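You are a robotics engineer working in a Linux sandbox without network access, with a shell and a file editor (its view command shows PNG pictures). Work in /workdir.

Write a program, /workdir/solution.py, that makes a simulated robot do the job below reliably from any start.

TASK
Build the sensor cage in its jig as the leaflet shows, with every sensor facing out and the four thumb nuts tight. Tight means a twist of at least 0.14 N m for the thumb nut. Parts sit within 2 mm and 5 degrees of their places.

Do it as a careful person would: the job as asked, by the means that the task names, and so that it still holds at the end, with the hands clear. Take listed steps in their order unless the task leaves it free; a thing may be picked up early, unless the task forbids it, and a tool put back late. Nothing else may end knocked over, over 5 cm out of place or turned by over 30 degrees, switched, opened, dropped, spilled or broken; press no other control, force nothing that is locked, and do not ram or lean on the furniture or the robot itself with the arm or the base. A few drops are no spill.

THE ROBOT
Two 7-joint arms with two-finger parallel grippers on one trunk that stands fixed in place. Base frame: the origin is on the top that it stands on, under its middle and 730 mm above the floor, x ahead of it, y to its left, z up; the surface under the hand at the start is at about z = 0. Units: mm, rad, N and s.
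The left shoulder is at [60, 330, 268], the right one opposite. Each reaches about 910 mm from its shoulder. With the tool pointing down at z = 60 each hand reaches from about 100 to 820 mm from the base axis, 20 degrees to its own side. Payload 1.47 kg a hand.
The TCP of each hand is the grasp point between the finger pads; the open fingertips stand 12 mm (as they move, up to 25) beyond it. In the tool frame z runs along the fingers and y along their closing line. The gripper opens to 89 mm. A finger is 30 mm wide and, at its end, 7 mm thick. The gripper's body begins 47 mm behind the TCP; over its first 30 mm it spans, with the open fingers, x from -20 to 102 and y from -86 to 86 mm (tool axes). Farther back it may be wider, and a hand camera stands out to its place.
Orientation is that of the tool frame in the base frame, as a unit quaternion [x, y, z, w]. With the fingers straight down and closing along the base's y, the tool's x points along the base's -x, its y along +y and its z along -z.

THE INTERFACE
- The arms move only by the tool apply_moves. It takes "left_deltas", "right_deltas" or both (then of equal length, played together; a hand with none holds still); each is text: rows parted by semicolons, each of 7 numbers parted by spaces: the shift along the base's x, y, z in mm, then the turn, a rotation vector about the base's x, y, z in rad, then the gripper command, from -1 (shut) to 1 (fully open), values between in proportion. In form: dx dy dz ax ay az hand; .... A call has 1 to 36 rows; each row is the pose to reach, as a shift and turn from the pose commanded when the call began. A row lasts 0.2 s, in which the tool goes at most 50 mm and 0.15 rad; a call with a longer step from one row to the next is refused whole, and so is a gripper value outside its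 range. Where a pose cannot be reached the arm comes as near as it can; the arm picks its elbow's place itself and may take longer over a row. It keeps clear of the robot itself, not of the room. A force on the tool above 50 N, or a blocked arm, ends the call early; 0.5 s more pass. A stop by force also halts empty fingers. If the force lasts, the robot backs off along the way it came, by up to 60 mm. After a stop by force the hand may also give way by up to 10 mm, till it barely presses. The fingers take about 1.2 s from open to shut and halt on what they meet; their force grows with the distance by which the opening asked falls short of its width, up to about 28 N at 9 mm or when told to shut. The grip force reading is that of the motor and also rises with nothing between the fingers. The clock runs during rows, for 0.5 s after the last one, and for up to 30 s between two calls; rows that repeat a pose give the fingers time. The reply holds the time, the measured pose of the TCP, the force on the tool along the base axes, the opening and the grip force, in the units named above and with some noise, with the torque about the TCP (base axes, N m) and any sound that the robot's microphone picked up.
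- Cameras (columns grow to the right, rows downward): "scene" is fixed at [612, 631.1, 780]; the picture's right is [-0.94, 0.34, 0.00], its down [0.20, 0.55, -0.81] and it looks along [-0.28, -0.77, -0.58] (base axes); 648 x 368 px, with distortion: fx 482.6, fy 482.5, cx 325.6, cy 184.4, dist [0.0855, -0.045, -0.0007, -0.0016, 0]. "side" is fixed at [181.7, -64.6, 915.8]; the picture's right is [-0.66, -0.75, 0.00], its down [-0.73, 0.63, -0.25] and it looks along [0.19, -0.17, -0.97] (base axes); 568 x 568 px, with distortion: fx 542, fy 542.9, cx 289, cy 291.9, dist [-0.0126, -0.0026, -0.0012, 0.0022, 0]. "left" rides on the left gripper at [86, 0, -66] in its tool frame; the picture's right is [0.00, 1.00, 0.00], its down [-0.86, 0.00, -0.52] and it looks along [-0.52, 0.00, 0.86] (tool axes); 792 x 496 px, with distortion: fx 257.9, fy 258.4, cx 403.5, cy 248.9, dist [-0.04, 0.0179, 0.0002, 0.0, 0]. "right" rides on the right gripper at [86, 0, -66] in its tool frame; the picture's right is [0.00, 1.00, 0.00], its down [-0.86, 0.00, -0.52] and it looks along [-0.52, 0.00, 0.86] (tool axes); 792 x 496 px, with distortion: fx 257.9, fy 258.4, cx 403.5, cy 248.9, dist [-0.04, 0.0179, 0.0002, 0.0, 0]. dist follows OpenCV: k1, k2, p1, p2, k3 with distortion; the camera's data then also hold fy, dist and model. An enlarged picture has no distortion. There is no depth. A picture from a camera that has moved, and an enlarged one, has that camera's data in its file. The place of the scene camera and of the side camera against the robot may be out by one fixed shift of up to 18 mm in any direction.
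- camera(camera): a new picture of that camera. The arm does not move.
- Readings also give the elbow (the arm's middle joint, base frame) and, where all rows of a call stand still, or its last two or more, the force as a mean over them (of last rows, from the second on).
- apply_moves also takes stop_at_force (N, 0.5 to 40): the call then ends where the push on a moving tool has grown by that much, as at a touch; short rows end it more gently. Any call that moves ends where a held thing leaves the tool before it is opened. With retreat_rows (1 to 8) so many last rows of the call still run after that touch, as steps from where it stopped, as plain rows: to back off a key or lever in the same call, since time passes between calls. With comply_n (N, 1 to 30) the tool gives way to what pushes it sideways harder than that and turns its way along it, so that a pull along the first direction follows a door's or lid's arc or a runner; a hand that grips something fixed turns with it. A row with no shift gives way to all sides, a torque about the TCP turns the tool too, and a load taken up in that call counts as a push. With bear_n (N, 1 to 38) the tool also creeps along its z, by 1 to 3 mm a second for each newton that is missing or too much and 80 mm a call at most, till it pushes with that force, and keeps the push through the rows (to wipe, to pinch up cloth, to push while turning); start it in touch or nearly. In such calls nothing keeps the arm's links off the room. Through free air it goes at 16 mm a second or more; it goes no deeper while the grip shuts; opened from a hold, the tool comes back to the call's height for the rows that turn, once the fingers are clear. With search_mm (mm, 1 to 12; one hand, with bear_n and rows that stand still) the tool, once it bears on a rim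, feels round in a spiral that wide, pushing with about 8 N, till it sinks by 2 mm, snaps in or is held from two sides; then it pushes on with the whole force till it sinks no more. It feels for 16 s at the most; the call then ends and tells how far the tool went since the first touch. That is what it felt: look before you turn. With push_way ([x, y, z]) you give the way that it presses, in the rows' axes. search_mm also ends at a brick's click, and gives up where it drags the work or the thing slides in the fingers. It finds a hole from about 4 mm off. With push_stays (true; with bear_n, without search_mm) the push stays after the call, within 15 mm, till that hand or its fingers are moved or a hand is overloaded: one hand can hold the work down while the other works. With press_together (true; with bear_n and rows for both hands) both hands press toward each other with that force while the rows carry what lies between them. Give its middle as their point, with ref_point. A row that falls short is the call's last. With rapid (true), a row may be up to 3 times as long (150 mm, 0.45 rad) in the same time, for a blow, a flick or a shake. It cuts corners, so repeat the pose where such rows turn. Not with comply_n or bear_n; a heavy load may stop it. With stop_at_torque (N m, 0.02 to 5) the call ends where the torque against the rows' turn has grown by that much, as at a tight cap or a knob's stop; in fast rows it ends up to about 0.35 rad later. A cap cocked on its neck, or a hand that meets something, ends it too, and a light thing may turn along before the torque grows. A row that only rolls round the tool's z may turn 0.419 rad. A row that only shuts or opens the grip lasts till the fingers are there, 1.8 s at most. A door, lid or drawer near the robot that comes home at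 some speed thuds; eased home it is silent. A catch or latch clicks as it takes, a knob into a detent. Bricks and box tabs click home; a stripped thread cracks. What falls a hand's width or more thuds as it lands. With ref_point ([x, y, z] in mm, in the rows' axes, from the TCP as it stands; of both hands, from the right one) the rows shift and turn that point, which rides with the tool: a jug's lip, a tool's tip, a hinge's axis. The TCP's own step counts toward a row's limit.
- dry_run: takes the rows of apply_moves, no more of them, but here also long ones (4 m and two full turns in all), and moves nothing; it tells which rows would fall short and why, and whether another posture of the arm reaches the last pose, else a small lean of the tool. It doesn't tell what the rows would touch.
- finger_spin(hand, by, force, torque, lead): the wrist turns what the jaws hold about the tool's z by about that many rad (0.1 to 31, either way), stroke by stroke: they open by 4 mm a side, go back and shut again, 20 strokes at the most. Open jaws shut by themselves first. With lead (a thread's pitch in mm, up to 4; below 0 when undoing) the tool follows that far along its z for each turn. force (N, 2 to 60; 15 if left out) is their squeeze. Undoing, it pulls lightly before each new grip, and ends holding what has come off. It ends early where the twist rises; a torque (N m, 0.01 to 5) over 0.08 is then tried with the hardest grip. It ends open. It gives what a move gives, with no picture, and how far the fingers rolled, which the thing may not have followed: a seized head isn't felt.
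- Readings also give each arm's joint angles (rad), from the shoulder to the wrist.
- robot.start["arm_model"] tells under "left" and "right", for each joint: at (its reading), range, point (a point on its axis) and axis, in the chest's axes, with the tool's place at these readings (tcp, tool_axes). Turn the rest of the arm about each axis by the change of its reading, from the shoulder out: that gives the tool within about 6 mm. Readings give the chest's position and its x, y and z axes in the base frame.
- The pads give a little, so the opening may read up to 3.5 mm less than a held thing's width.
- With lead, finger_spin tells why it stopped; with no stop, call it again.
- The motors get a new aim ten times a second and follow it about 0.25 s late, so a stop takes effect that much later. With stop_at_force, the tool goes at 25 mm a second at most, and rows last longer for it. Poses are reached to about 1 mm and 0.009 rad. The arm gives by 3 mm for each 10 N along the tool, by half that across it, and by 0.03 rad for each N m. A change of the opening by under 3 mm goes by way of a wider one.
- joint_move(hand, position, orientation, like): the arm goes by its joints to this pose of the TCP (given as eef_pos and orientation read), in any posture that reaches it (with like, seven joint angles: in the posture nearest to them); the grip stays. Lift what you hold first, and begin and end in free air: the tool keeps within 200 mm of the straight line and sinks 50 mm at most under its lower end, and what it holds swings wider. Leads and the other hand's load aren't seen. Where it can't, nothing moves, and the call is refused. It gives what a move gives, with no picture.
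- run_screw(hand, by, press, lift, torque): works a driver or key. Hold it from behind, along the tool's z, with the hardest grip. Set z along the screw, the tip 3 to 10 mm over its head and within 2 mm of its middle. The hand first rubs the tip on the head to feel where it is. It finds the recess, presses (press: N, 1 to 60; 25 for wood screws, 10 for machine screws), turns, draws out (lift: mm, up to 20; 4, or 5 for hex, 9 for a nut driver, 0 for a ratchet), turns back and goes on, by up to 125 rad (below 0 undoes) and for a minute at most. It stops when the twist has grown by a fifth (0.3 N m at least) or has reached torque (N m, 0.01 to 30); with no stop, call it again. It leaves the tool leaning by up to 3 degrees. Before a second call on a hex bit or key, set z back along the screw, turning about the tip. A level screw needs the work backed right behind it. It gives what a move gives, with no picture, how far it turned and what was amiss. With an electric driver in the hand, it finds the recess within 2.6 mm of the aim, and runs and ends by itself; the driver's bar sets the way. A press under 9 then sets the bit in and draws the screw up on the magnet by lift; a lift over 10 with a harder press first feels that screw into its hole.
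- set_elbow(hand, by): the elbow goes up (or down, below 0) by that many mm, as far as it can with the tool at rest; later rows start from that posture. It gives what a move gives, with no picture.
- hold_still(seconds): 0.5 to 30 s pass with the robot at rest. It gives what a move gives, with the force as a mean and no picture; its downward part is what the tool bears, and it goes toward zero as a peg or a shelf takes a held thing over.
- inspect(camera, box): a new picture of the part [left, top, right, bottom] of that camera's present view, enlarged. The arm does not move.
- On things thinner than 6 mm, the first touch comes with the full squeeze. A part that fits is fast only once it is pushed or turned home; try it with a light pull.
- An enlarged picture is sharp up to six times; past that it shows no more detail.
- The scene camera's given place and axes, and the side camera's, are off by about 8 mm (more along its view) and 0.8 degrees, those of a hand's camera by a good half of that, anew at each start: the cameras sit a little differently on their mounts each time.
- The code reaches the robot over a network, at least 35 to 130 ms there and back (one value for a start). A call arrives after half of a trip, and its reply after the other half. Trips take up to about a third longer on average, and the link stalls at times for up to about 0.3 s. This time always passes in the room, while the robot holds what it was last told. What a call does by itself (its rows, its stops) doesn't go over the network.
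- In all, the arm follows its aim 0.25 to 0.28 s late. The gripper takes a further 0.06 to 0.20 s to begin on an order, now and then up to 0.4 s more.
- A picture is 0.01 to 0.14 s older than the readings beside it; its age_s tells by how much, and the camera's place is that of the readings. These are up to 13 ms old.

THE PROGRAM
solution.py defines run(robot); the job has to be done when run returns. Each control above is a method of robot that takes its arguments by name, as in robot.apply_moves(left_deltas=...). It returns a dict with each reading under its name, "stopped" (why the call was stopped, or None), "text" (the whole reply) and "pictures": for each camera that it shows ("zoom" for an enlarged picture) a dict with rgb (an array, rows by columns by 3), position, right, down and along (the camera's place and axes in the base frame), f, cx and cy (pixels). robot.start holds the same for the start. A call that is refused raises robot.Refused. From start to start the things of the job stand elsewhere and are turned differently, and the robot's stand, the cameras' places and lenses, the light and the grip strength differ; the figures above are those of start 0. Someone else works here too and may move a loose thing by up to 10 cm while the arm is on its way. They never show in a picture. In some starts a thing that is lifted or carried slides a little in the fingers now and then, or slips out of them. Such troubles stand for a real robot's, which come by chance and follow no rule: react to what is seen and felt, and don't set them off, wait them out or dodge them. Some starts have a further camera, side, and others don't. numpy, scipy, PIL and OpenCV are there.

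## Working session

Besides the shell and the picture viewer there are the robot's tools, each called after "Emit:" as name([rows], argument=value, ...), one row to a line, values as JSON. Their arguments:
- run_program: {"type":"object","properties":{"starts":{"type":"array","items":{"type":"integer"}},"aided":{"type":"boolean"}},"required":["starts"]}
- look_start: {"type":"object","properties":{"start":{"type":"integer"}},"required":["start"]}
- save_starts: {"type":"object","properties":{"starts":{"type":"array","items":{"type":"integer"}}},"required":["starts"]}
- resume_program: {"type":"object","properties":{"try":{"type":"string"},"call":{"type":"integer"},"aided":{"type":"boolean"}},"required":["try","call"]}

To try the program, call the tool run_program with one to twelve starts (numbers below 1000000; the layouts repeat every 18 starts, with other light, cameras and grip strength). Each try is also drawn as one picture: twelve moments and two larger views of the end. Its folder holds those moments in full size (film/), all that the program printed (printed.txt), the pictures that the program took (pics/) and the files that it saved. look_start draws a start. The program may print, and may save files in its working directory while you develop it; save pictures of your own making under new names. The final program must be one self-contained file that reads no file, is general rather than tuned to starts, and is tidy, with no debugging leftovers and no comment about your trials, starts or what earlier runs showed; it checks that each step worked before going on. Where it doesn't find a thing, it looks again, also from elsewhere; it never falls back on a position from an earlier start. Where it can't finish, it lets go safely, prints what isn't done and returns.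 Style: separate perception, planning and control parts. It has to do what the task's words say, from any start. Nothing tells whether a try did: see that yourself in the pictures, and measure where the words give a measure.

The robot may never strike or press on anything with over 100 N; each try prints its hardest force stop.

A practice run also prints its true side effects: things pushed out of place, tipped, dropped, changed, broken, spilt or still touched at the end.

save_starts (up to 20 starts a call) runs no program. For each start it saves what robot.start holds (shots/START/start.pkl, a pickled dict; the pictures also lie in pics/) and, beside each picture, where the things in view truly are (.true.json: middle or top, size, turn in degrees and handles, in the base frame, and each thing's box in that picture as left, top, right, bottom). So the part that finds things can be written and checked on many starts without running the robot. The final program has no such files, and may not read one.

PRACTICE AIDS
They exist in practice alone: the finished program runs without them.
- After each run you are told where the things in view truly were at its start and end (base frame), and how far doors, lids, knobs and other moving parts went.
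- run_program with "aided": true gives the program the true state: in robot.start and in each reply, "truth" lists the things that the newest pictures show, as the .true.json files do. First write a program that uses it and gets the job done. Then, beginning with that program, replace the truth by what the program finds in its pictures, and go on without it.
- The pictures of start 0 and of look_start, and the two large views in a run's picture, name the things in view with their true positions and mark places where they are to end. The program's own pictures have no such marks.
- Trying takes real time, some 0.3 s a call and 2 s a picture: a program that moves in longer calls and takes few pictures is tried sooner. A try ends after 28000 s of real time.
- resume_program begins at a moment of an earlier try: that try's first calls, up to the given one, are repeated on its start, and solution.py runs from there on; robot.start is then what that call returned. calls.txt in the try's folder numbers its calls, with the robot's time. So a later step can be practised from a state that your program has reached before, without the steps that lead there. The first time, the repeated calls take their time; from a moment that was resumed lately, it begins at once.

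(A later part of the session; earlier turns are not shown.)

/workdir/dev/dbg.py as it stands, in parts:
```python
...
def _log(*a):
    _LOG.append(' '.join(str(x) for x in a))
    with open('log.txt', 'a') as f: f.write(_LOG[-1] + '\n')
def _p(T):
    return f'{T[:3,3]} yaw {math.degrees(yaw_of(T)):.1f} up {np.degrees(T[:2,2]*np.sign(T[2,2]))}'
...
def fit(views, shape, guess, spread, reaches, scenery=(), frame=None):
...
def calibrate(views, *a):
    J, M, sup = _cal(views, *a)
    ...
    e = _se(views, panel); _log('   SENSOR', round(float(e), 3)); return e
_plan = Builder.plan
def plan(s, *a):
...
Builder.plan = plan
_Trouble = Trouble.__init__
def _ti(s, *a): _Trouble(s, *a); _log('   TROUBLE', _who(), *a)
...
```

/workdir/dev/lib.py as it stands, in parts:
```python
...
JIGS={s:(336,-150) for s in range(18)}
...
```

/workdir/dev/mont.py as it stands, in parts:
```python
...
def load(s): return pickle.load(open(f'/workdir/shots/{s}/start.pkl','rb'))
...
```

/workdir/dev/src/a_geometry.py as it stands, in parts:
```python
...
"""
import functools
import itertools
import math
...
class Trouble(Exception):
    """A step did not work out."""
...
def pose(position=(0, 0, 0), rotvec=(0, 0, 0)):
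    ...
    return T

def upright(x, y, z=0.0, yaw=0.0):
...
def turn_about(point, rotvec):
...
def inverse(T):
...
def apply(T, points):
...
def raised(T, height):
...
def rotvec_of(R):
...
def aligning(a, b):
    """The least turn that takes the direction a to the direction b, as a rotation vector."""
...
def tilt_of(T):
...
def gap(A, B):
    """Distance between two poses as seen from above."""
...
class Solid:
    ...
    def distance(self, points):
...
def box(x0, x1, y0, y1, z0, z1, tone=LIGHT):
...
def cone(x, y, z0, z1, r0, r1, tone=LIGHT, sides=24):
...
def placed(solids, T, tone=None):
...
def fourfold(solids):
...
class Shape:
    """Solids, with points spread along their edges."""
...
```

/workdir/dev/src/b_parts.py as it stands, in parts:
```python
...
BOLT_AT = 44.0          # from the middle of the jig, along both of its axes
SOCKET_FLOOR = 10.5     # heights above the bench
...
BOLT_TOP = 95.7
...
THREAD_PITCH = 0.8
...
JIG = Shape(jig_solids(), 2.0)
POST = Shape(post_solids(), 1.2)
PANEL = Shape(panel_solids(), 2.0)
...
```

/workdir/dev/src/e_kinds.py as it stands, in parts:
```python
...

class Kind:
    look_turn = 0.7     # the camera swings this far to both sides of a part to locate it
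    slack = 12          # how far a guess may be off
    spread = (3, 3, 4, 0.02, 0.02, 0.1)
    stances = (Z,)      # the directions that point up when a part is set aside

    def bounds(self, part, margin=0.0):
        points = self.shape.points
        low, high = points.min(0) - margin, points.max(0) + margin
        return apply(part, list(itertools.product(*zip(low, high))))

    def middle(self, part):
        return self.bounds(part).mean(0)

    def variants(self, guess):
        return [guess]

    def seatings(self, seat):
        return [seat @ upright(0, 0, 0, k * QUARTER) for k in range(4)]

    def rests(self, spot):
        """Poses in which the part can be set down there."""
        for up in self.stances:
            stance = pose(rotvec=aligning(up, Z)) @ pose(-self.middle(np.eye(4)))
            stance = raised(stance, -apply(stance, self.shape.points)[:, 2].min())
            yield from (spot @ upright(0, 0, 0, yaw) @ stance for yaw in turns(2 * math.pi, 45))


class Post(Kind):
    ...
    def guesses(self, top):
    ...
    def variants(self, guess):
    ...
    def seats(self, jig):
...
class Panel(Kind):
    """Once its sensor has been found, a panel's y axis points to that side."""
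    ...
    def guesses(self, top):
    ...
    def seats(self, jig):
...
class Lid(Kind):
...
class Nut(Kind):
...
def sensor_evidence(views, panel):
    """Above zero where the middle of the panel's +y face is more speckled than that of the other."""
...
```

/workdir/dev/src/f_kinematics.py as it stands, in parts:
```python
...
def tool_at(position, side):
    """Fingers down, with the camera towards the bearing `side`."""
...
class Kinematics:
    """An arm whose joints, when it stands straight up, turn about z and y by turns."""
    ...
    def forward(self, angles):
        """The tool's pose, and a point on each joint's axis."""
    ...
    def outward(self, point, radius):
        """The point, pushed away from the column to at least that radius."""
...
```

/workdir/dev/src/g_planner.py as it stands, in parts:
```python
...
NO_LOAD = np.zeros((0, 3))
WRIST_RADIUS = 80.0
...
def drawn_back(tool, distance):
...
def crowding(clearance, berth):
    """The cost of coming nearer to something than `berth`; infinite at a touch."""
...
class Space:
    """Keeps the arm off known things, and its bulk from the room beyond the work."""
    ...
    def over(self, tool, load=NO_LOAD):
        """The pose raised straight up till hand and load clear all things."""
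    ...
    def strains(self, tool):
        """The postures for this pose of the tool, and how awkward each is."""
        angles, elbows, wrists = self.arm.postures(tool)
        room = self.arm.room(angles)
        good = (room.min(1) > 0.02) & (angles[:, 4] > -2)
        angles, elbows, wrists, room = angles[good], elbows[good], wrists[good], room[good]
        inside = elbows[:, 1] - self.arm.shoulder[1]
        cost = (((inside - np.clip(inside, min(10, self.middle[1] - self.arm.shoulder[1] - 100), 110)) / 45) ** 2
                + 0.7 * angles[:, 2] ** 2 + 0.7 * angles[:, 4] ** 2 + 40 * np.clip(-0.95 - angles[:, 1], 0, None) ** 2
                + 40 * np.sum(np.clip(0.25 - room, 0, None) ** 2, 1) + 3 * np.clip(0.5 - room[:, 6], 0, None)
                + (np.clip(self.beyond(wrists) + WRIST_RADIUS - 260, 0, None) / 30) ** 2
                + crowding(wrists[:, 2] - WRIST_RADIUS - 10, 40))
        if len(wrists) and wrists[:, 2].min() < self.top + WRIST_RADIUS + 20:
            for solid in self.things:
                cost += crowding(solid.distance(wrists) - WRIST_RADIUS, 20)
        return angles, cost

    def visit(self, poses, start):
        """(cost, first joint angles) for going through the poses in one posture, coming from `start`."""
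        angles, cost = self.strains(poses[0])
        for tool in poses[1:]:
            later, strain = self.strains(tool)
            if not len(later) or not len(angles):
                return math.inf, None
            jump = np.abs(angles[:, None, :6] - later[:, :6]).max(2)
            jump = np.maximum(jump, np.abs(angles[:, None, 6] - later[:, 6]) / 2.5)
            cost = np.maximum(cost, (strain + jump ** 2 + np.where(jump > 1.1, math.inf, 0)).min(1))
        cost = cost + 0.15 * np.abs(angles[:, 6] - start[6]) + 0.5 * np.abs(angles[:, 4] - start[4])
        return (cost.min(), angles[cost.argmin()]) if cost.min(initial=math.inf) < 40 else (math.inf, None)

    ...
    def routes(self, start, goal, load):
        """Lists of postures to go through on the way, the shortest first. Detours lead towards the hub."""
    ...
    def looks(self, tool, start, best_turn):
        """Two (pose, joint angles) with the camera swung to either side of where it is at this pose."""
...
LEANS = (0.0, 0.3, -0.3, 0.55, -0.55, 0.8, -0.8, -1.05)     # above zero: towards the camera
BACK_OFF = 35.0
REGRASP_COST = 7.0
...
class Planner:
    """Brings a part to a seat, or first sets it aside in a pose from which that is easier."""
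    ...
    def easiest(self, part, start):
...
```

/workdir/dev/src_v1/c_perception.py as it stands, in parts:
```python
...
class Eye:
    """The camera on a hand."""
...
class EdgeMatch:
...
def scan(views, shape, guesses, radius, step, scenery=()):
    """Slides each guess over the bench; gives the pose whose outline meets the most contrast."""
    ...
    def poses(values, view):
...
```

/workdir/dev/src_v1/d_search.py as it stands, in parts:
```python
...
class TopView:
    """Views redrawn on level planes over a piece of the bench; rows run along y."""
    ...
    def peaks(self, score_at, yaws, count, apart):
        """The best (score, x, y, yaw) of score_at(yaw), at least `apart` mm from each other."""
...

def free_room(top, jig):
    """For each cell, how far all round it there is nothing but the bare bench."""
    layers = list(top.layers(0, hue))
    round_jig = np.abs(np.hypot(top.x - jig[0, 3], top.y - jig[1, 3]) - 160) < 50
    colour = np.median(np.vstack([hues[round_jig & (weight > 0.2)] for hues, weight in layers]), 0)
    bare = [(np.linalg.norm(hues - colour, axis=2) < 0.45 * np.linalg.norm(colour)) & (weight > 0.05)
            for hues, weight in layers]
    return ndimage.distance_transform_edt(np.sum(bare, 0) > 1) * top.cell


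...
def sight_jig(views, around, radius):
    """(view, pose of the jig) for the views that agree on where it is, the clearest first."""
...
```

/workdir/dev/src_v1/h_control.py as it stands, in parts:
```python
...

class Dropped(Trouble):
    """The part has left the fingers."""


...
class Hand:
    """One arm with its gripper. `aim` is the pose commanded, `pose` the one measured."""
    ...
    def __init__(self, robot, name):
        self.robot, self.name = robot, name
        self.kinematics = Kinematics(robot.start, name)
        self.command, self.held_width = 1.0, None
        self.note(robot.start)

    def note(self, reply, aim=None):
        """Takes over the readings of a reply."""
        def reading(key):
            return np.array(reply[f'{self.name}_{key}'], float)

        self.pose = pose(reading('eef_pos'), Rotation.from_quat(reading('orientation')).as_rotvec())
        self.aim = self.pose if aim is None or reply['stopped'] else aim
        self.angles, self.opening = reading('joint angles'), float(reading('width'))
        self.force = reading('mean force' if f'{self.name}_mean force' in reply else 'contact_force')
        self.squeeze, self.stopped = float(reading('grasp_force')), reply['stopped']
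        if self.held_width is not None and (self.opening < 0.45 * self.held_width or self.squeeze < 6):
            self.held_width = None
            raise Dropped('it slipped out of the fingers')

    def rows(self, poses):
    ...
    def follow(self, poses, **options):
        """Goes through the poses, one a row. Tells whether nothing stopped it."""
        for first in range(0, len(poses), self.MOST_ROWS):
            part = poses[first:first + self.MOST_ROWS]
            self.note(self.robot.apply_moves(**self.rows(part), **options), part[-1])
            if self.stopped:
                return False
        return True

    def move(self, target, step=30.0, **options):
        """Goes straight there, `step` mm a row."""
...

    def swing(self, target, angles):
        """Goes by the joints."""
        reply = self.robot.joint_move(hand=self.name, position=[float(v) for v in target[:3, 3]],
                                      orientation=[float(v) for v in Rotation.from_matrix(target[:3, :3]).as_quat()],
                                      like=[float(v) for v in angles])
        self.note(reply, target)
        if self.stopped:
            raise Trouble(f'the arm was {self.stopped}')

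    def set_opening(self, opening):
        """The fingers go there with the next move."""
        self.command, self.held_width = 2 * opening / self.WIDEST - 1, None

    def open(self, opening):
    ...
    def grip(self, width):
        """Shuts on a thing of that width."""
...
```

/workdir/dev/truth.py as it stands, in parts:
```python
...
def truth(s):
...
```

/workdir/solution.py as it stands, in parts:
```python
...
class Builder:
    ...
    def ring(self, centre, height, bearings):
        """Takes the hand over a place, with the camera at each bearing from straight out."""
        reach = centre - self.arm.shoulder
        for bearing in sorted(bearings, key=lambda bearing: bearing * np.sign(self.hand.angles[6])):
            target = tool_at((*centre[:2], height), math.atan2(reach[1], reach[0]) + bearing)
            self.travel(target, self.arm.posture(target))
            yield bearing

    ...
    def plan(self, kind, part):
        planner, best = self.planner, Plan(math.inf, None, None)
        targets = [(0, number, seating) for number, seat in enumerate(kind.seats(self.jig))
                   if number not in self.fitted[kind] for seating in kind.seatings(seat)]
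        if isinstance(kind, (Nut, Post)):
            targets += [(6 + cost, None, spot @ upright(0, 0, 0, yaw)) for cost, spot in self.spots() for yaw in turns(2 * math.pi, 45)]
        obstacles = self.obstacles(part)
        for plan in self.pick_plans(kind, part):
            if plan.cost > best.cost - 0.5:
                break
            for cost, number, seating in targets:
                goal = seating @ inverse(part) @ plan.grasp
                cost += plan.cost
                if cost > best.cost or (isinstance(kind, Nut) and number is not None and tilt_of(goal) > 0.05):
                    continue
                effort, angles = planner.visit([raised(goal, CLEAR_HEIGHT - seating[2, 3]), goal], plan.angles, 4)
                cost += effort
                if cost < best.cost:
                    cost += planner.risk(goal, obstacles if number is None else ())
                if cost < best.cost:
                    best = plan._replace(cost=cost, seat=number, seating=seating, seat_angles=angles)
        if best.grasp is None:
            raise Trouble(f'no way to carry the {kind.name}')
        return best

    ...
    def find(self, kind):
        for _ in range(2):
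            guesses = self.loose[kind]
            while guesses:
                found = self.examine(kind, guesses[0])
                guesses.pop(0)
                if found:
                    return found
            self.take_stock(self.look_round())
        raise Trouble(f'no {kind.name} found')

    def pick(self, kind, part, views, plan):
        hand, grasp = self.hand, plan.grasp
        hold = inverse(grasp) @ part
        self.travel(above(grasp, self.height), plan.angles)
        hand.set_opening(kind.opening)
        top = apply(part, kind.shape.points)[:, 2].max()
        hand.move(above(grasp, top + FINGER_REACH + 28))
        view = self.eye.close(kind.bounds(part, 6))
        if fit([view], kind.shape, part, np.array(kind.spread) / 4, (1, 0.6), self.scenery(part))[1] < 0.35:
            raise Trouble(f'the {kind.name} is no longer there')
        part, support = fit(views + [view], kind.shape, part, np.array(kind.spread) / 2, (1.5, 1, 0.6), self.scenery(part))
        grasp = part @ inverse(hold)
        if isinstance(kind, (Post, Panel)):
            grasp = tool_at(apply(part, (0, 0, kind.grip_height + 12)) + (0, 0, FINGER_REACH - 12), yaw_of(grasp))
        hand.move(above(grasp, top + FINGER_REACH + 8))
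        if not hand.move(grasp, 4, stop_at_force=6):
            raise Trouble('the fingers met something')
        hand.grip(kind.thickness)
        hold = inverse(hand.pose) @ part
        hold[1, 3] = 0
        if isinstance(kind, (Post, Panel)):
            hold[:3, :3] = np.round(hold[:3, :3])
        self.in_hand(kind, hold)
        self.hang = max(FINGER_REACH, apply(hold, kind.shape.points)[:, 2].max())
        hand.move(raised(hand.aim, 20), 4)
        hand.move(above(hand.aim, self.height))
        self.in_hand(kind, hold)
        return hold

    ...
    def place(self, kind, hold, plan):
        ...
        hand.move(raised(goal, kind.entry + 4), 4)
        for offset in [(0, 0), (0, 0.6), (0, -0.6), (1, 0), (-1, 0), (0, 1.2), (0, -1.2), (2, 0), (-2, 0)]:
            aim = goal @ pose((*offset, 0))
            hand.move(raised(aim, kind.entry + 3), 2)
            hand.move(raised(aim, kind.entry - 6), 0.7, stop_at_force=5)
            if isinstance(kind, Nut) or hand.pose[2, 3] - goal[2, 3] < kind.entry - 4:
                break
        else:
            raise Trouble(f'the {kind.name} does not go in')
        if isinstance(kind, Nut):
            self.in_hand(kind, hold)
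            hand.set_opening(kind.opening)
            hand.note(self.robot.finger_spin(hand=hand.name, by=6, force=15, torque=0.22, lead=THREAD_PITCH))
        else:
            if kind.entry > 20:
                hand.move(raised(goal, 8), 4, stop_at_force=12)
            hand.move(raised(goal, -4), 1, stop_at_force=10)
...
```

```bash
cd /workdir && grep -B3 -A2 " finge " runs/011_start4/log.txt | sed -E 's/ +/ /g' | cut -c1-420 | head -24; grep -h " finge " runs/013_start111/log.txt | sed -E 's/ +/ /g' | cut -c1-330
```

```text
58 608s apply place {'stop_at_force': 5} [ 380.7 -106.7 121.1] F [-0.1 0.9 -0.1] T [-0.04 -0.05 0.01] w 20.1 26.6 el -298 stopped in row 12 (right hand): the force on the tool changed by as much as was asked; the commanded pose now lies on the row's line, as far along as the tool got 
59 inspect place>in_hand
 FIT 10 nut place>in_hand [59] [ 379.22 -105.84 92.56] yaw -19.7 up [ 0.09 -0.18] moved [ 0.04 -0.27 0.09] [ 0.06 0.02 -0. ] sup 0.71
60 673s finge place {'by': 31, 'force': 15, 'torque': 0.22, 'lead': 0.8} [ 380. -106.4 119. ] F [0.09 0.06 0.1 ] T [0.04 0. 0. ] w 30.7 0.0 el -222 
61 inspect place
62 734s finge place {'by': 31, 'force': 15, 'torque': 0.22, 'lead': 0.8} [ 380.6 -106.2 115.9] F [ 0.12 0.16 -0.17] T [ 0. 0.01 -0.01] w 30.5 0.1 el -225 
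63 inspect place
64 779s finge place {'by': 31, 'force': 15, 'torque': 0.22, 'lead': 0.8} [ 380.2 -106.3 114.3] F [0.01 0.15 0.16] T [-0.01 0.04 0. ] w 29.2 0.1 el -298 the twist at the wrist rose to the torque asked for 
65 inspect place
66 792s finge place {'by': 31, 'force': 15, 'torque': 0.22, 'lead': 0.8} [ 380.5 -106.2 114.1] F [-0.13 0.01 -0.09] T [-0.01 -0.01 0. ] w 29.2 0.1 el -298 the twist at the wrist rose to the torque asked for 
67 inspect place
68 793s apply place [ 380.5 -106.2 114.1] F [-0.03 -0.24 -0.24] T [-0.01 0. 0.01] w 29.2 0.0 el -298 
--
89 820s apply place {'stop_at_force': 5} [ 290.7 -105.6 119.9] F [1. 1. 0.6] T [-0.01 0.02 -0.01] w 19.2 27.0 el -252 stopped in row 12 (right hand): the force on the tool changed by as much as was asked; the commanded pose now lies on the row's line, as far along as the tool got 
90 inspect place>in_hand
 FIT 16 nut place>in_hand [90] [ 290.22 -105.3 92.1 ] yaw 70.2 up [-0.09 -0.06] moved [0.17 0.13 0.01] [-0.05 0.03 -0.01] sup 0.87
91 881s finge place {'by': 31, 'force': 15, 'torque': 0.22, 'lead': 0.8} [ 292.5 -105.5 118.1] F [ 0.02 -0.05 -0.1 ] T [ 0.04 0.03 -0.04] w 28.9 0.1 el -250 
92 inspect place
93 950s finge place {'by': 31, 'force': 15, 'torque': 0.22, 'lead': 0.8} [ 291.4 -105.7 115.8] F [ 0.05 -0.12 0.08] T [-0.04 0.02 -0.03] w 28.9 0.0 el -250 
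94 inspect place
95 977s finge place {'by': 31, 'force': 15, 'torque': 0.22, 'lead': 0.8} [ 292.3 -106. 115.1] F [0.04 0.1 0.1 ] T [-0.01 0. -0.03] w 28.9 0.1 el -285 the twist at the wrist rose to the torque asked for 
96 inspect place
97 989s finge place {'by': 31, 'force': 15, 'torque': 0.22, 'lead': 0.8} [ 292.4 -105.7 114.9] F [-0.08 -0.08 0.06] T [-0.01 0. -0.03] w 29.8 0.1 el -284 the twist at the wrist rose to the torque asked for 
98 inspect place
306 527s finge place {'by': 6, 'force': 15, 'torque': 0.22, 'lead': 0.8} [ 380.5 -106.2 119.8] F [-0.06 0.03 -0.06] T [-0.01 -0.04 -0.01] w 29.1 0.1 el -310 fingers rolled: 6.004 | strokes: 3
377 660s finge place {'by': 6, 'force': 15, 'torque': 0.22, 'lead': 0.8} [ 379.5 -194.3 117.2] F [ 0.16 -0.07 -0.1 ] T [-0.01 -0.01 0.02] w 29.1 0.0 el -279 fingers rolled: 6.004 | strokes: 3
402 721s finge place {'by': 6, 'force': 15, 'torque': 0.22, 'lead': 0.8} [ 292. -193.5 119.2] F [-0.19 0.18 -0.18] T [-0.02 0.02 -0.01] w 30.9 0.0 el -310 fingers rolled: 6.004 | strokes: 3
427 779s finge place {'by': 6, 'force': 15, 'torque': 0.22, 'lead': 0.8} [ 292.5 -105.5 118.2] F [ 0.1 -0.09 -0.14] T [ 0. -0.01 -0.03] w 30.9 0.0 el -318 fingers rolled: 6.004 | strokes: 4
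```

```bash
cd /workdir/dev && python - <<'E'
p='src/g_planner.py'; s=open(p).read()
s=s.replace("""                cost += crowding(solid.distance(wrists) - WRIST_RADIUS, 20)
        return angles, cost
""","""                cost += crowding(solid.distance(wrists) - WRIST_RADIUS, 20)
        return angles[cost < 40], cost[cost < 40]
""")
s=s.replace("if cost.min(initial=math.inf) < 40 else","if cost.min(initial=math.inf) < math.inf else")
open(p,'w').write(s)
p='src/h_control.py'; s=open(p).read()
s=s.replace('''        self.squeeze, self.stopped = float(reading('grasp_force')), reply['stopped']
        if self.held_width is not None and (self.opening < 0.45 * self.held_width or self.squeeze < 6):
''','''        self.squeeze, self.stopped = float(reading('grasp_force')), reply['stopped']
        self.trail.append(self.pose[:3, 3])
        if self.held_width is not None and (self.opening < 0.45 * self.held_width or self.squeeze < 6
                                            or 'left the tool' in (self.stopped or '')):
''')
s=s.replace("self.command, self.held_width = 1.0, None\n        self.note","self.command, self.held_width, self.trail = 1.0, None, []\n        self.note")
s=s.replace('''        for first in range(0, len(poses), self.MOST_ROWS):
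            part = poses[first:first + self.MOST_ROWS]
''','''        for start in range(0, len(poses), self.MOST_ROWS):
            part = poses[start:start + self.MOST_ROWS]
''')
s=s.replace('''    def swing(self''','''    def reach(self, target):
        """Goes straight there through what should be free air, gently enough to feel if it is not."""
        if not self.move(target, 20, stop_at_force=8) or np.linalg.norm(self.pose[:3, 3] - target[:3, 3]) > 4:
            raise Trouble('the hand did not get through')

    def swing(self''')
s=s.replace('''    def set_opening(self''','''    def screw(self, by):
        """Turns a nut stroke by stroke, and ends open. Tells whether it has come tight."""
        self.held_width = None
        self.note(self.robot.finger_spin(hand=self.name, by=by, force=15, torque=NUT_TORQUE,
                                         lead=math.copysign(THREAD_PITCH, by)))
        return 'torque asked for' in (self.stopped or '')

    def set_opening(self''')
s=s.replace('''class Dropped(Trouble):''','''NUT_TORQUE = 0.22       # N m, well above the 0.14 asked for


class Dropped(Trouble):''')
open(p,'w').write(s)
E
cat > src/i_task.py <<'E'
# ======================================================================================
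# The job
# ======================================================================================

class Builder:
    ATTEMPTS = 10       # for each part

    def __init__(self, robot):
        self.robot = robot
        self.hand, self.idle_hand = Hand(robot, 'right'), Hand(robot, 'left')
        self.arm = Kinematics(robot.start, 'right')
        self.eye, self.space = Eye(robot, self.hand), Space(self.arm)
        self.kinds = [Post(), Panel(), Lid(), Nut()]
        self.jig, self.spots = None, []
        self.loose = {kind: [] for kind in self.kinds}
        self.fitted = {kind: {} for kind in self.kinds}
        self.load = NO_LOAD

    # ---------------------------------------------------------------- what is where

    def free_seats(self, kind):
        return {number: seat for number, seat in enumerate(kind.seats(self.jig)) if number not in self.fitted[kind]}

    def stand_ins(self, but):
        """Rough solids for the known parts, but for the one whose middle is there."""
        return [solid for kind in self.kinds
                for part in (*self.loose[kind][:len(self.free_seats(kind))], *self.fitted[kind].values())
                if np.linalg.norm(kind.middle(part) - but) > 14 for solid in placed(kind.stand_in, part)]

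    def scenery(self, kind, part):
        middle = kind.middle(part)
        return [solid for solid in self.stand_ins(middle) if np.linalg.norm(solid.centre - middle) < 130]

    def planner(self, kind, part):
        """A planner for this part, among all the others."""
        self.space.things = placed(JIG_STAND_IN, self.jig) + self.stand_ins(kind.middle(part))
        return Planner(self.space, kind, self.free_seats(kind), self.spots)

    # ---------------------------------------------------------------- getting about

    def rise(self):
        clear = self.space.over(self.hand.aim, self.load)
        if clear[2, 3] > self.hand.aim[2, 3] + 4:
            self.hand.move(clear)

    def travel(self, target, angles):
        self.rise()
        for route in self.space.routes(self.hand.angles, angles, self.load) if angles is not None else ():
            with contextlib.suppress(self.robot.Refused):
                for waypoint in route:
                    self.hand.swing(self.arm.forward(waypoint)[0], waypoint)
                return self.hand.swing(target, angles)
        raise Trouble('the arm found no way there')

    def release(self, opening):
        self.hand.open(opening)
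        self.load = NO_LOAD
        self.hand.move(drawn_back(self.hand.aim, BACK_OFF))

    def get_ready(self):
        """Parks the left hand in front of its own shoulder, and brings the right one over the work."""
        left, right, other_arm = self.idle_hand, self.hand, Kinematics(self.robot.start, 'left')
        left.move(pose(other_arm.shoulder * (1, 1, 0) + (290, 0, 330))
                  @ upright(0, 0, 0, -other_arm.bearing(left.pose[:3, 3])) @ pose(rotvec=rotvec_of(left.pose)), 45)
        right.open(4)
        angles = np.r_[self.space.visit([tool_at(self.space.hub + 320 * Z, 0)], right.angles)[1][:6], right.angles[6]]
        right.swing(self.arm.forward(angles)[0], angles)

    # ---------------------------------------------------------------- looking round

    def ring(self, centre, height, bearings):
        """Takes the hand over a place, with the camera at each bearing from straight out."""
        for bearing in sorted(bearings, key=lambda bearing: bearing * np.sign(self.hand.angles[6])):
            target = tool_at((*centre[:2], height), self.arm.bearing(centre) + bearing)
            self.travel(target, self.space.visit([target], self.hand.angles)[1])
            yield bearing

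    def look_round(self, bearings=np.arange(-2.5, 2.6, 1.0)):
        return [self.eye.wide() for _ in self.ring(self.space.hub, 310, bearings)]

    def take_stock(self, views):
        top = TopView(views, self.jig[:2, 3] - (380, 340), self.jig[:2, 3] + (250, 380), 2.0)
        self.spots = free_spots(top, self.jig, self.arm.shoulder)
        for kind in self.kinds:
            self.loose[kind] = [guess for guess in kind.guesses(top) if gap(guess, self.jig) > 70]

    def find_jig(self):
        eye, space = self.eye, self.space
        views = self.look_round((-2.1, 0, 2.1))
        seen = sight_jig(views, space.hub, 280)
        space.middle = seen[0][1][:3, 3]
        views = self.look_round()
        wide, sightings = zip(*sight_jig(views, space.middle, 110))
        self.jig, eye.mount, support = calibrate(wide, sightings[0], eye.mount, (4, 3, 2, 1.5), sightings)
        outline = apply(self.jig, list(itertools.product((-56, 56), (-56, 56), (SOCKET_FLOOR, BOLT_TOP))))
        close = []
        for height, bearings in ((260, (-1, 1)), (175, (-2, 0, 2))):
            close += [eye.close(outline) for _ in self.ring(self.arm.outward(self.jig[:3, 3], 240), height, bearings)]
        self.jig, eye.mount, support = calibrate(close, self.jig, eye.mount, (2, 1, 0.6, 0.4))
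        for view in views:
            view.mount = eye.mount
        self.take_stock(views)

    def examine(self, kind, guess):
        """Looks closely from two sides. Gives the part's pose and the views, or None if it is not there."""
        pickup = self.planner(kind, guess).easiest(guess, self.hand.angles)
        if pickup.tool is None:
            return None
        views = []
        for look in self.space.looks(drawn_back(pickup.tool, BACK_OFF), pickup.angles, kind.look_turn):
            self.travel(*look)
            views.append(self.eye.close(kind.bounds(guess, kind.slack + 4)))
        scenery = self.scenery(kind, guess)
        part = scan(views, kind.shape, kind.variants(guess), kind.slack, 1.2, scenery)
        part, support = fit(views, kind.shape, part, kind.spread, (2.5, 1.5, 1, 0.6), scenery)
        if isinstance(kind, Panel) and sensor_evidence(views, part) < 0:
            part = part @ upright(0, 0, 0, math.pi)
        return (part, views) if support > 0.45 else None

    def find(self, kind):
        for _ in range(2):
            while self.loose[kind]:
                found = self.examine(kind, self.loose[kind].pop(0))
                if found:
                    return found
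            self.take_stock(self.look_round())
        raise Trouble(f'no {kind.name} found')

    # ---------------------------------------------------------------- picking

    def pick(self, kind, part, views, pickup):
        """Takes up the part; gives its pose in the tool's frame."""
        hand, pinch, scenery = self.hand, pickup.pinch, self.scenery(kind, part)
        hold = inverse(pickup.tool) @ straightened(part, pinch.point)
        self.travel(self.space.over(drawn_back(pickup.tool, BACK_OFF)), pickup.angles)
        hand.set_opening(pinch.opening)
        hand.reach(drawn_back(pickup.tool, BACK_OFF))
        view = self.eye.close(kind.bounds(part, 6))
        if fit([view], kind.shape, part, np.array(kind.spread) / 3, (2.5, 1.2, 0.6), scenery)[1] < 0.3:
            raise Trouble(f'the {kind.name} is no longer there')
        part = fit(views + [view], kind.shape, part, np.array(kind.spread) / 2, (2, 1, 0.6), scenery)[0]
        part = straightened(part, pinch.point)
        grasp = part @ inverse(hold)
        hand.move(drawn_back(grasp, BACK_OFF - 10))
        hand.move(grasp, 4, stop_at_force=6)
        if np.linalg.norm(hand.pose[:3, 3] - grasp[:3, 3]) > 4:
            raise Trouble('the fingers met something')
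        hand.grip(pinch.width)
        hold = squeezed(inverse(hand.pose) @ part, pinch)
        self.load = kind.bounds(hold)
        hand.move(raised(hand.aim, 20), 4)
        self.rise()
        return self.in_hand(kind, hold)

    def in_hand(self, kind, hold):
        """The part's pose in the tool's frame, corrected if it has moved in the fingers."""
        view = self.eye.close(kind.bounds(self.hand.pose @ hold, 10))
        part, support = fit([view], kind.shape, view.tool @ hold, (2, 0.5, 3, 0.01, 0.05, 0.01), (4, 2, 1, 0.6), frame=view.tool)
        seen = inverse(view.tool) @ part
        return seen if np.linalg.norm(seen[:3, 3] - hold[:3, 3]) > 1.2 else hold

    # ---------------------------------------------------------------- placing

    def set_down(self, goal):
        self.hand.reach(raised(goal, 12))
        self.hand.move(raised(goal, -4), 1.5, stop_at_force=4)

    def insert(self, kind, hold, delivery):
        hand = self.hand
        hand.reach(raised(delivery.part @ inverse(hold), kind.entry + 10))
        hold = self.in_hand(kind, hold)
        goal = delivery.part @ inverse(hold)
        across = goal[:3, 1]
        for a, b in [(0, 0), (0, 0.6), (0, -0.6), (1, 0), (-1, 0), (0, 1.2), (0, -1.2), (2, 0), (-2, 0)]:
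            aim = pose(a * np.cross(across, Z) + b * across) @ goal
            hand.move(raised(aim, kind.entry + 4), 3)
            hand.move(raised(aim, kind.entry - 6), 0.7, stop_at_force=5)
            if isinstance(kind, Nut):
                return
            if hand.pose[2, 3] - goal[2, 3] < kind.entry - 4:
                break
        else:
            raise Trouble(f'the {kind.name} does not go in')
        if kind.entry > 20:
            hand.move(raised(aim, delivery.short or 8), 4, stop_at_force=12)
        if not delivery.short:
            hand.move(raised(aim, -4), 1, stop_at_force=10)

    def tighten(self):
        self.hand.set_opening(Nut.pinches[0].opening)
        if not any(self.hand.screw(31) for _ in range(SPINS)):
            raise Trouble('the thumb nut does not come tight')

    def deliver(self, kind, planner, hold, pinch):
        delivery = planner.delivery(self.hand.pose @ hold, self.hand.pose, pinch, self.hand.angles)
        if delivery.part is None:
            raise Trouble('nowhere to put it')
        goal = delivery.part @ inverse(hold)
        self.travel(self.space.over(goal, self.load), delivery.angles)
        if delivery.seat is None:
            self.set_down(goal)
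        else:
            self.insert(kind, hold, delivery)
            if isinstance(kind, Nut):
                self.tighten()
        self.release(pinch.opening)
        return delivery

    def advance(self, kind):
        part, views = self.find(kind)
        planner = self.planner(kind, part)
        pickup = planner.plan(straightened(part, kind.middle(np.eye(4))), self.hand.angles)[1]
        if pickup is None:
            raise Trouble(f'no way to carry the {kind.name}')
        hold = self.pick(kind, part, views, pickup)
        delivery = self.deliver(kind, planner, hold, pickup.pinch)
        if delivery.seat is None:
            self.loose[kind].insert(0, delivery.part)
        else:
            self.examine(kind, delivery.part)
            self.fitted[kind][delivery.seat] = delivery.part

    def build(self):
        self.get_ready()
        self.find_jig()
        for kind in self.kinds:
            troubles = 0
            while self.free_seats(kind) and troubles < 3:
                try:
                    self.advance(kind)
                except Trouble as trouble:
                    print(kind.name, trouble)
                    troubles += 1
                    self.hand.open(30)
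                    self.load = NO_LOAD
                    self.take_stock(self.look_round())


SPINS = 6


def run(robot):
    Builder(robot).build()
E
python - <<'E'
p='/workdir/dev/src/a_geometry.py'; s=open(p).read()
s=s.replace("import functools\n","import contextlib\nimport functools\n"); open(p,'w').write(s)
p='/workdir/dev/src/b_parts.py'; s=open(p).read()
s=s.replace("POST = Shape(","JIG_STAND_IN = [box(-66, 66, -66, 66, 0, 9), *fourfold([cone(BOLT_AT, BOLT_AT, 9, BOLT_TOP, 2.5, 2.5, sides=6)])]\nPOST = Shape(",1); open(p,'w').write(s)
p='/workdir/dev/src/d_search.py'; s=open(p).read()
s=s.replace('''def free_room(top, jig):
    """For each cell, how far all round it there is nothing but the bare bench."""
''','''def free_spots(top, jig, shoulder):
    """(cost, pose) of a few places on the bare bench that are roomy and easy to work at."""
''')
s=s.replace('''    return ndimage.distance_transform_edt(np.sum(bare, 0) > 1) * top.cell
''','''    room = ndimage.distance_transform_edt(np.sum(bare, 0) > 1) * top.cell
    reach, out = (np.hypot(top.x - x, top.y - y) for x, y in (shoulder[:2], jig[:2, 3]))
    score = np.minimum(room, 60) - np.clip(250 - reach, 0, None) / 2 - np.abs(out - 150) / 6
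    return [((60 - value) / 20, upright(x, y)) for value, x, y, _ in top.peaks(lambda yaw: score, [0], 3, 60)]
''')
open(p,'w').write(s)
p='/workdir/dev/src/e_kinds.py'; s=open(p).read()
s=s.replace('''class Kind:''','''def straightened(part, point):
    """A part that all but stands upright, turned about a point of its own till it does."""
    if part[2, 2] < math.cos(0.06):
        return part
    return turn_about(apply(part, point), aligning(part[:3, 2], Z)) @ part


def squeezed(hold, pinch):
    """The pose in the tool's frame into which the shutting fingers push a part."""
    point, closing = apply(hold, pinch.point), hold[:3, :3] @ pinch.closing
    return pose(-point[1] * Y) @ turn_about(point, aligning(closing, np.sign(closing[1]) * Y)) @ hold


class Kind:''',1)
open(p,'w').write(s)
p='/workdir/dev/src/g_planner.py'; s=open(p).read()
s=s.replace("BACK_OFF = 35.0","BACK_OFF = 50.0"); open(p,'w').write(s)
p='/workdir/dev/src/h_control.py'; s=open(p).read()
s=s.replace("        self.kinematics = Kinematics(robot.start, name)\n",""); open(p,'w').write(s)
p='/workdir/dev/dbg.py'; s=open(p).read()
a=s.index('_plan = Builder.plan'); b=s.index('_Trouble =')
s=s[:a]+'''_plan = Planner.plan
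def plan(s, part, start, limit=math.inf, look_ahead=True):
    t = _time.time(); c, p = _plan(s, part, start, limit, look_ahead)
    if look_ahead: _log('   PLAN', round(float(c), 2), *([round(float(p.cost), 2), _p(p.tool), 'w', p.pinch.width, p.pinch.point, p.angles] if p else []), f'{_time.time()-t:.0f}s')
    return c, p
Planner.plan = plan
_del = Planner.delivery
def delivery(s, part, tool, pinch, start, *a):
    d = _del(s, part, tool, pinch, start, *a)
    if not a and d.part is not None: _log('   DELIVER', round(float(d.cost), 2), 'seat', d.seat, d.part[:3, 3], 'z', d.part[:3, 2], 'tool', _p(d.part @ inverse(part) @ tool), d.angles, d.short or '')
    return d
Planner.delivery = delivery
'''+s[b:]
open(p,'w').write(s)
E
cat > fake.py <<'E'
# offline check of planning over all layouts, from the true places
from lib import *
class R:
    Refused=RuntimeError
def builder(s):
    R.start=pickle.load(open(f'/workdir/shots/{s}/start.pkl','rb'))
    b=Builder(R); b.jig=upright(*JIGS[s]); b.space.middle=b.jig[:3,3]
    T=truth(s)
    for k in b.kinds:
        h={'corner post':38,'sensor panel':35,'slip ring panel':17,'thumb nut':6}[k.name]
        b.loose[k]=[upright(t['centre'][0],t['centre'][1],t['centre'][2]-h,math.radians(t['yaw'])) for t in T if t['name']==k.name]
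    b.spots=[(0,b.jig@upright(140,0))]
    b.hand.angles=np.array([0,-.5,0,2.6,0,1,0])
    return b
if __name__=='__main__':
  for s in map(int,sys.argv[1:]):
    b=builder(s); t0=time.time(); out=[]
    for k in b.kinds:
        out.append('|')
        while b.loose[k]:
            part=b.loose[k].pop(0); P=b.planner(k,part)
            c,p=P.plan(part,b.hand.angles)
            if p is None: out.append(f'FAIL{part[:2,3]}'); continue
            d=P.delivery(part,p.tool,p.pinch,p.angles)
            e=P.easiest(part,b.hand.angles)
            n=len(b.space.looks(drawn_back(e.tool,BACK_OFF),e.angles,k.look_turn))
            a0,a1=p.angles,d.angles; load=k.bounds(inverse(p.tool)@part)
            up=b.space.visit([b.space.over(p.tool,load)],a0)[1]
            h=len(next(b.space.routes(up if up is not None else a0,a1,load)))
            if d.seat is None: b.loose[k].insert(0,d.part)
            else: b.fitted[k][d.seat]=d.part
            out.append(f"{c:.1f}{'F'*int(a0[4]>2)}{'f'*int(a1[4]>2)}{'L'*round(tilt_of(p.tool)/.27)}{'h'*h}{'!'*(2-n)}{'S'*(d.seat is None)}{'j'*int(min(a0[1],a1[1])<-1.15)}")
            b.hand.angles=a1
    print(s,*out,f'{time.time()-t0:.0f}s',flush=True)
E
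(python fake.py 0 1 2 3 4 5 6 7 8 > /tmp/f1 2>&1 & python fake.py 9 10 11 12 13 14 15 16 17 > /tmp/f2 2>&1; wait; cat /tmp/f1 /tmp/f2)
```

```text
Still running in the background as job /tmp/bash_jobs.1000/b4c559c42866 (pid 4271).
```

```bash
cat /tmp/f1 | head -50; echo ----; cat /tmp/f2 | head -50; ls /tmp/bash_jobs.1000/b4c559c42866; ps aux | grep fake | head; wc -l /workdir/dev/src/*
```

```text
0 | 1.3 1.3 1.8 2.3 | 1.0 1.6 3.9 5.9 | 6.1L | 2.4 2.1 2.7 8.6 36s
1 | 1.3 1.3 1.8 2.1 | 3.9 3.1 3.4 4.8 | 4.2L | 2.4 3.4 6.5 3.2 36s
2 | 1.4 1.4 1.9 2.0 | 3.5 3.3 4.7 6.6 | 6.9LL | 2.4 2.2 2.6 3.0 55s
3 | 1.2 1.6 1.7 1.8 | 7.3 5.3 4.4 3.9 | 1.7 | 3.3 4.3 2.5 2.9 41s
4 | 1.4 1.4 1.5 1.7 | 1.0 1.7 3.1 6.1 | 4.6L | 3.8 4.7 3.0 16.3LLS 2.2 25s
5 | 1.2 1.2 1.6 1.8 | 1.6 1.4 1.9 2.6 | 5.6L | 2.2 2.5 2.7 3.7 38s
6 | 1.2 1.4 1.7 1.9 | 1.4 1.3 1.9 2.6 | 7.3LL | 3.0 2.4 2.8 3.0 34s
7 | 1.4h 1.4 1.6 1.8 | 1.2 1.5 2.5 4.0 | 4.5L | 6.2 2.9 5.7 2.9 41s
8 | 1.2 1.4 2.6 2.2 | 3.0 2.5 3.7 4.7 | 4.6L | 2.1 10.4F 5.5 2.4 39s
----
9 | 1.2 1.2 1.8 2.0 | 1.2 1.9 3.3 5.7 | 5.7L | 2.5 5.4 2.7 2.9 42s
10 | 1.1 1.2 2.4 2.2 | 1.7 2.5 5.0 7.2 | 5.4L | 2.4 3.0 12.2F 10.3 39s
11 | 1.6 2.0 3.5L 3.8L | 2.6 3.1 4.0 7.7j | 7.3LL | 2.2 3.0 5.0 5.1 49s
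12 | 1.3 1.5 3.6L 3.7L | 4.7 5.2Lh 6.1 9.4L | 6.9L | 2.4 3.4 4.2 14.8LS 5.1j 50s
pid
stderr
stdout
waiter
agent     4308  0.0  0.0   4320  2668 ?        S    19:15   0:00 grep fake
  210 /workdir/dev/src/a_geometry.py
  108 /workdir/dev/src/b_parts.py
  222 /workdir/dev/src/c_perception.py
  198 /workdir/dev/src/d_search.py
  164 /workdir/dev/src/e_kinds.py
   73 /workdir/dev/src/f_kinematics.py
  246 /workdir/dev/src/g_planner.py
  100 /workdir/dev/src/h_control.py
  243 /workdir/dev/src/i_task.py
 1564 total
```

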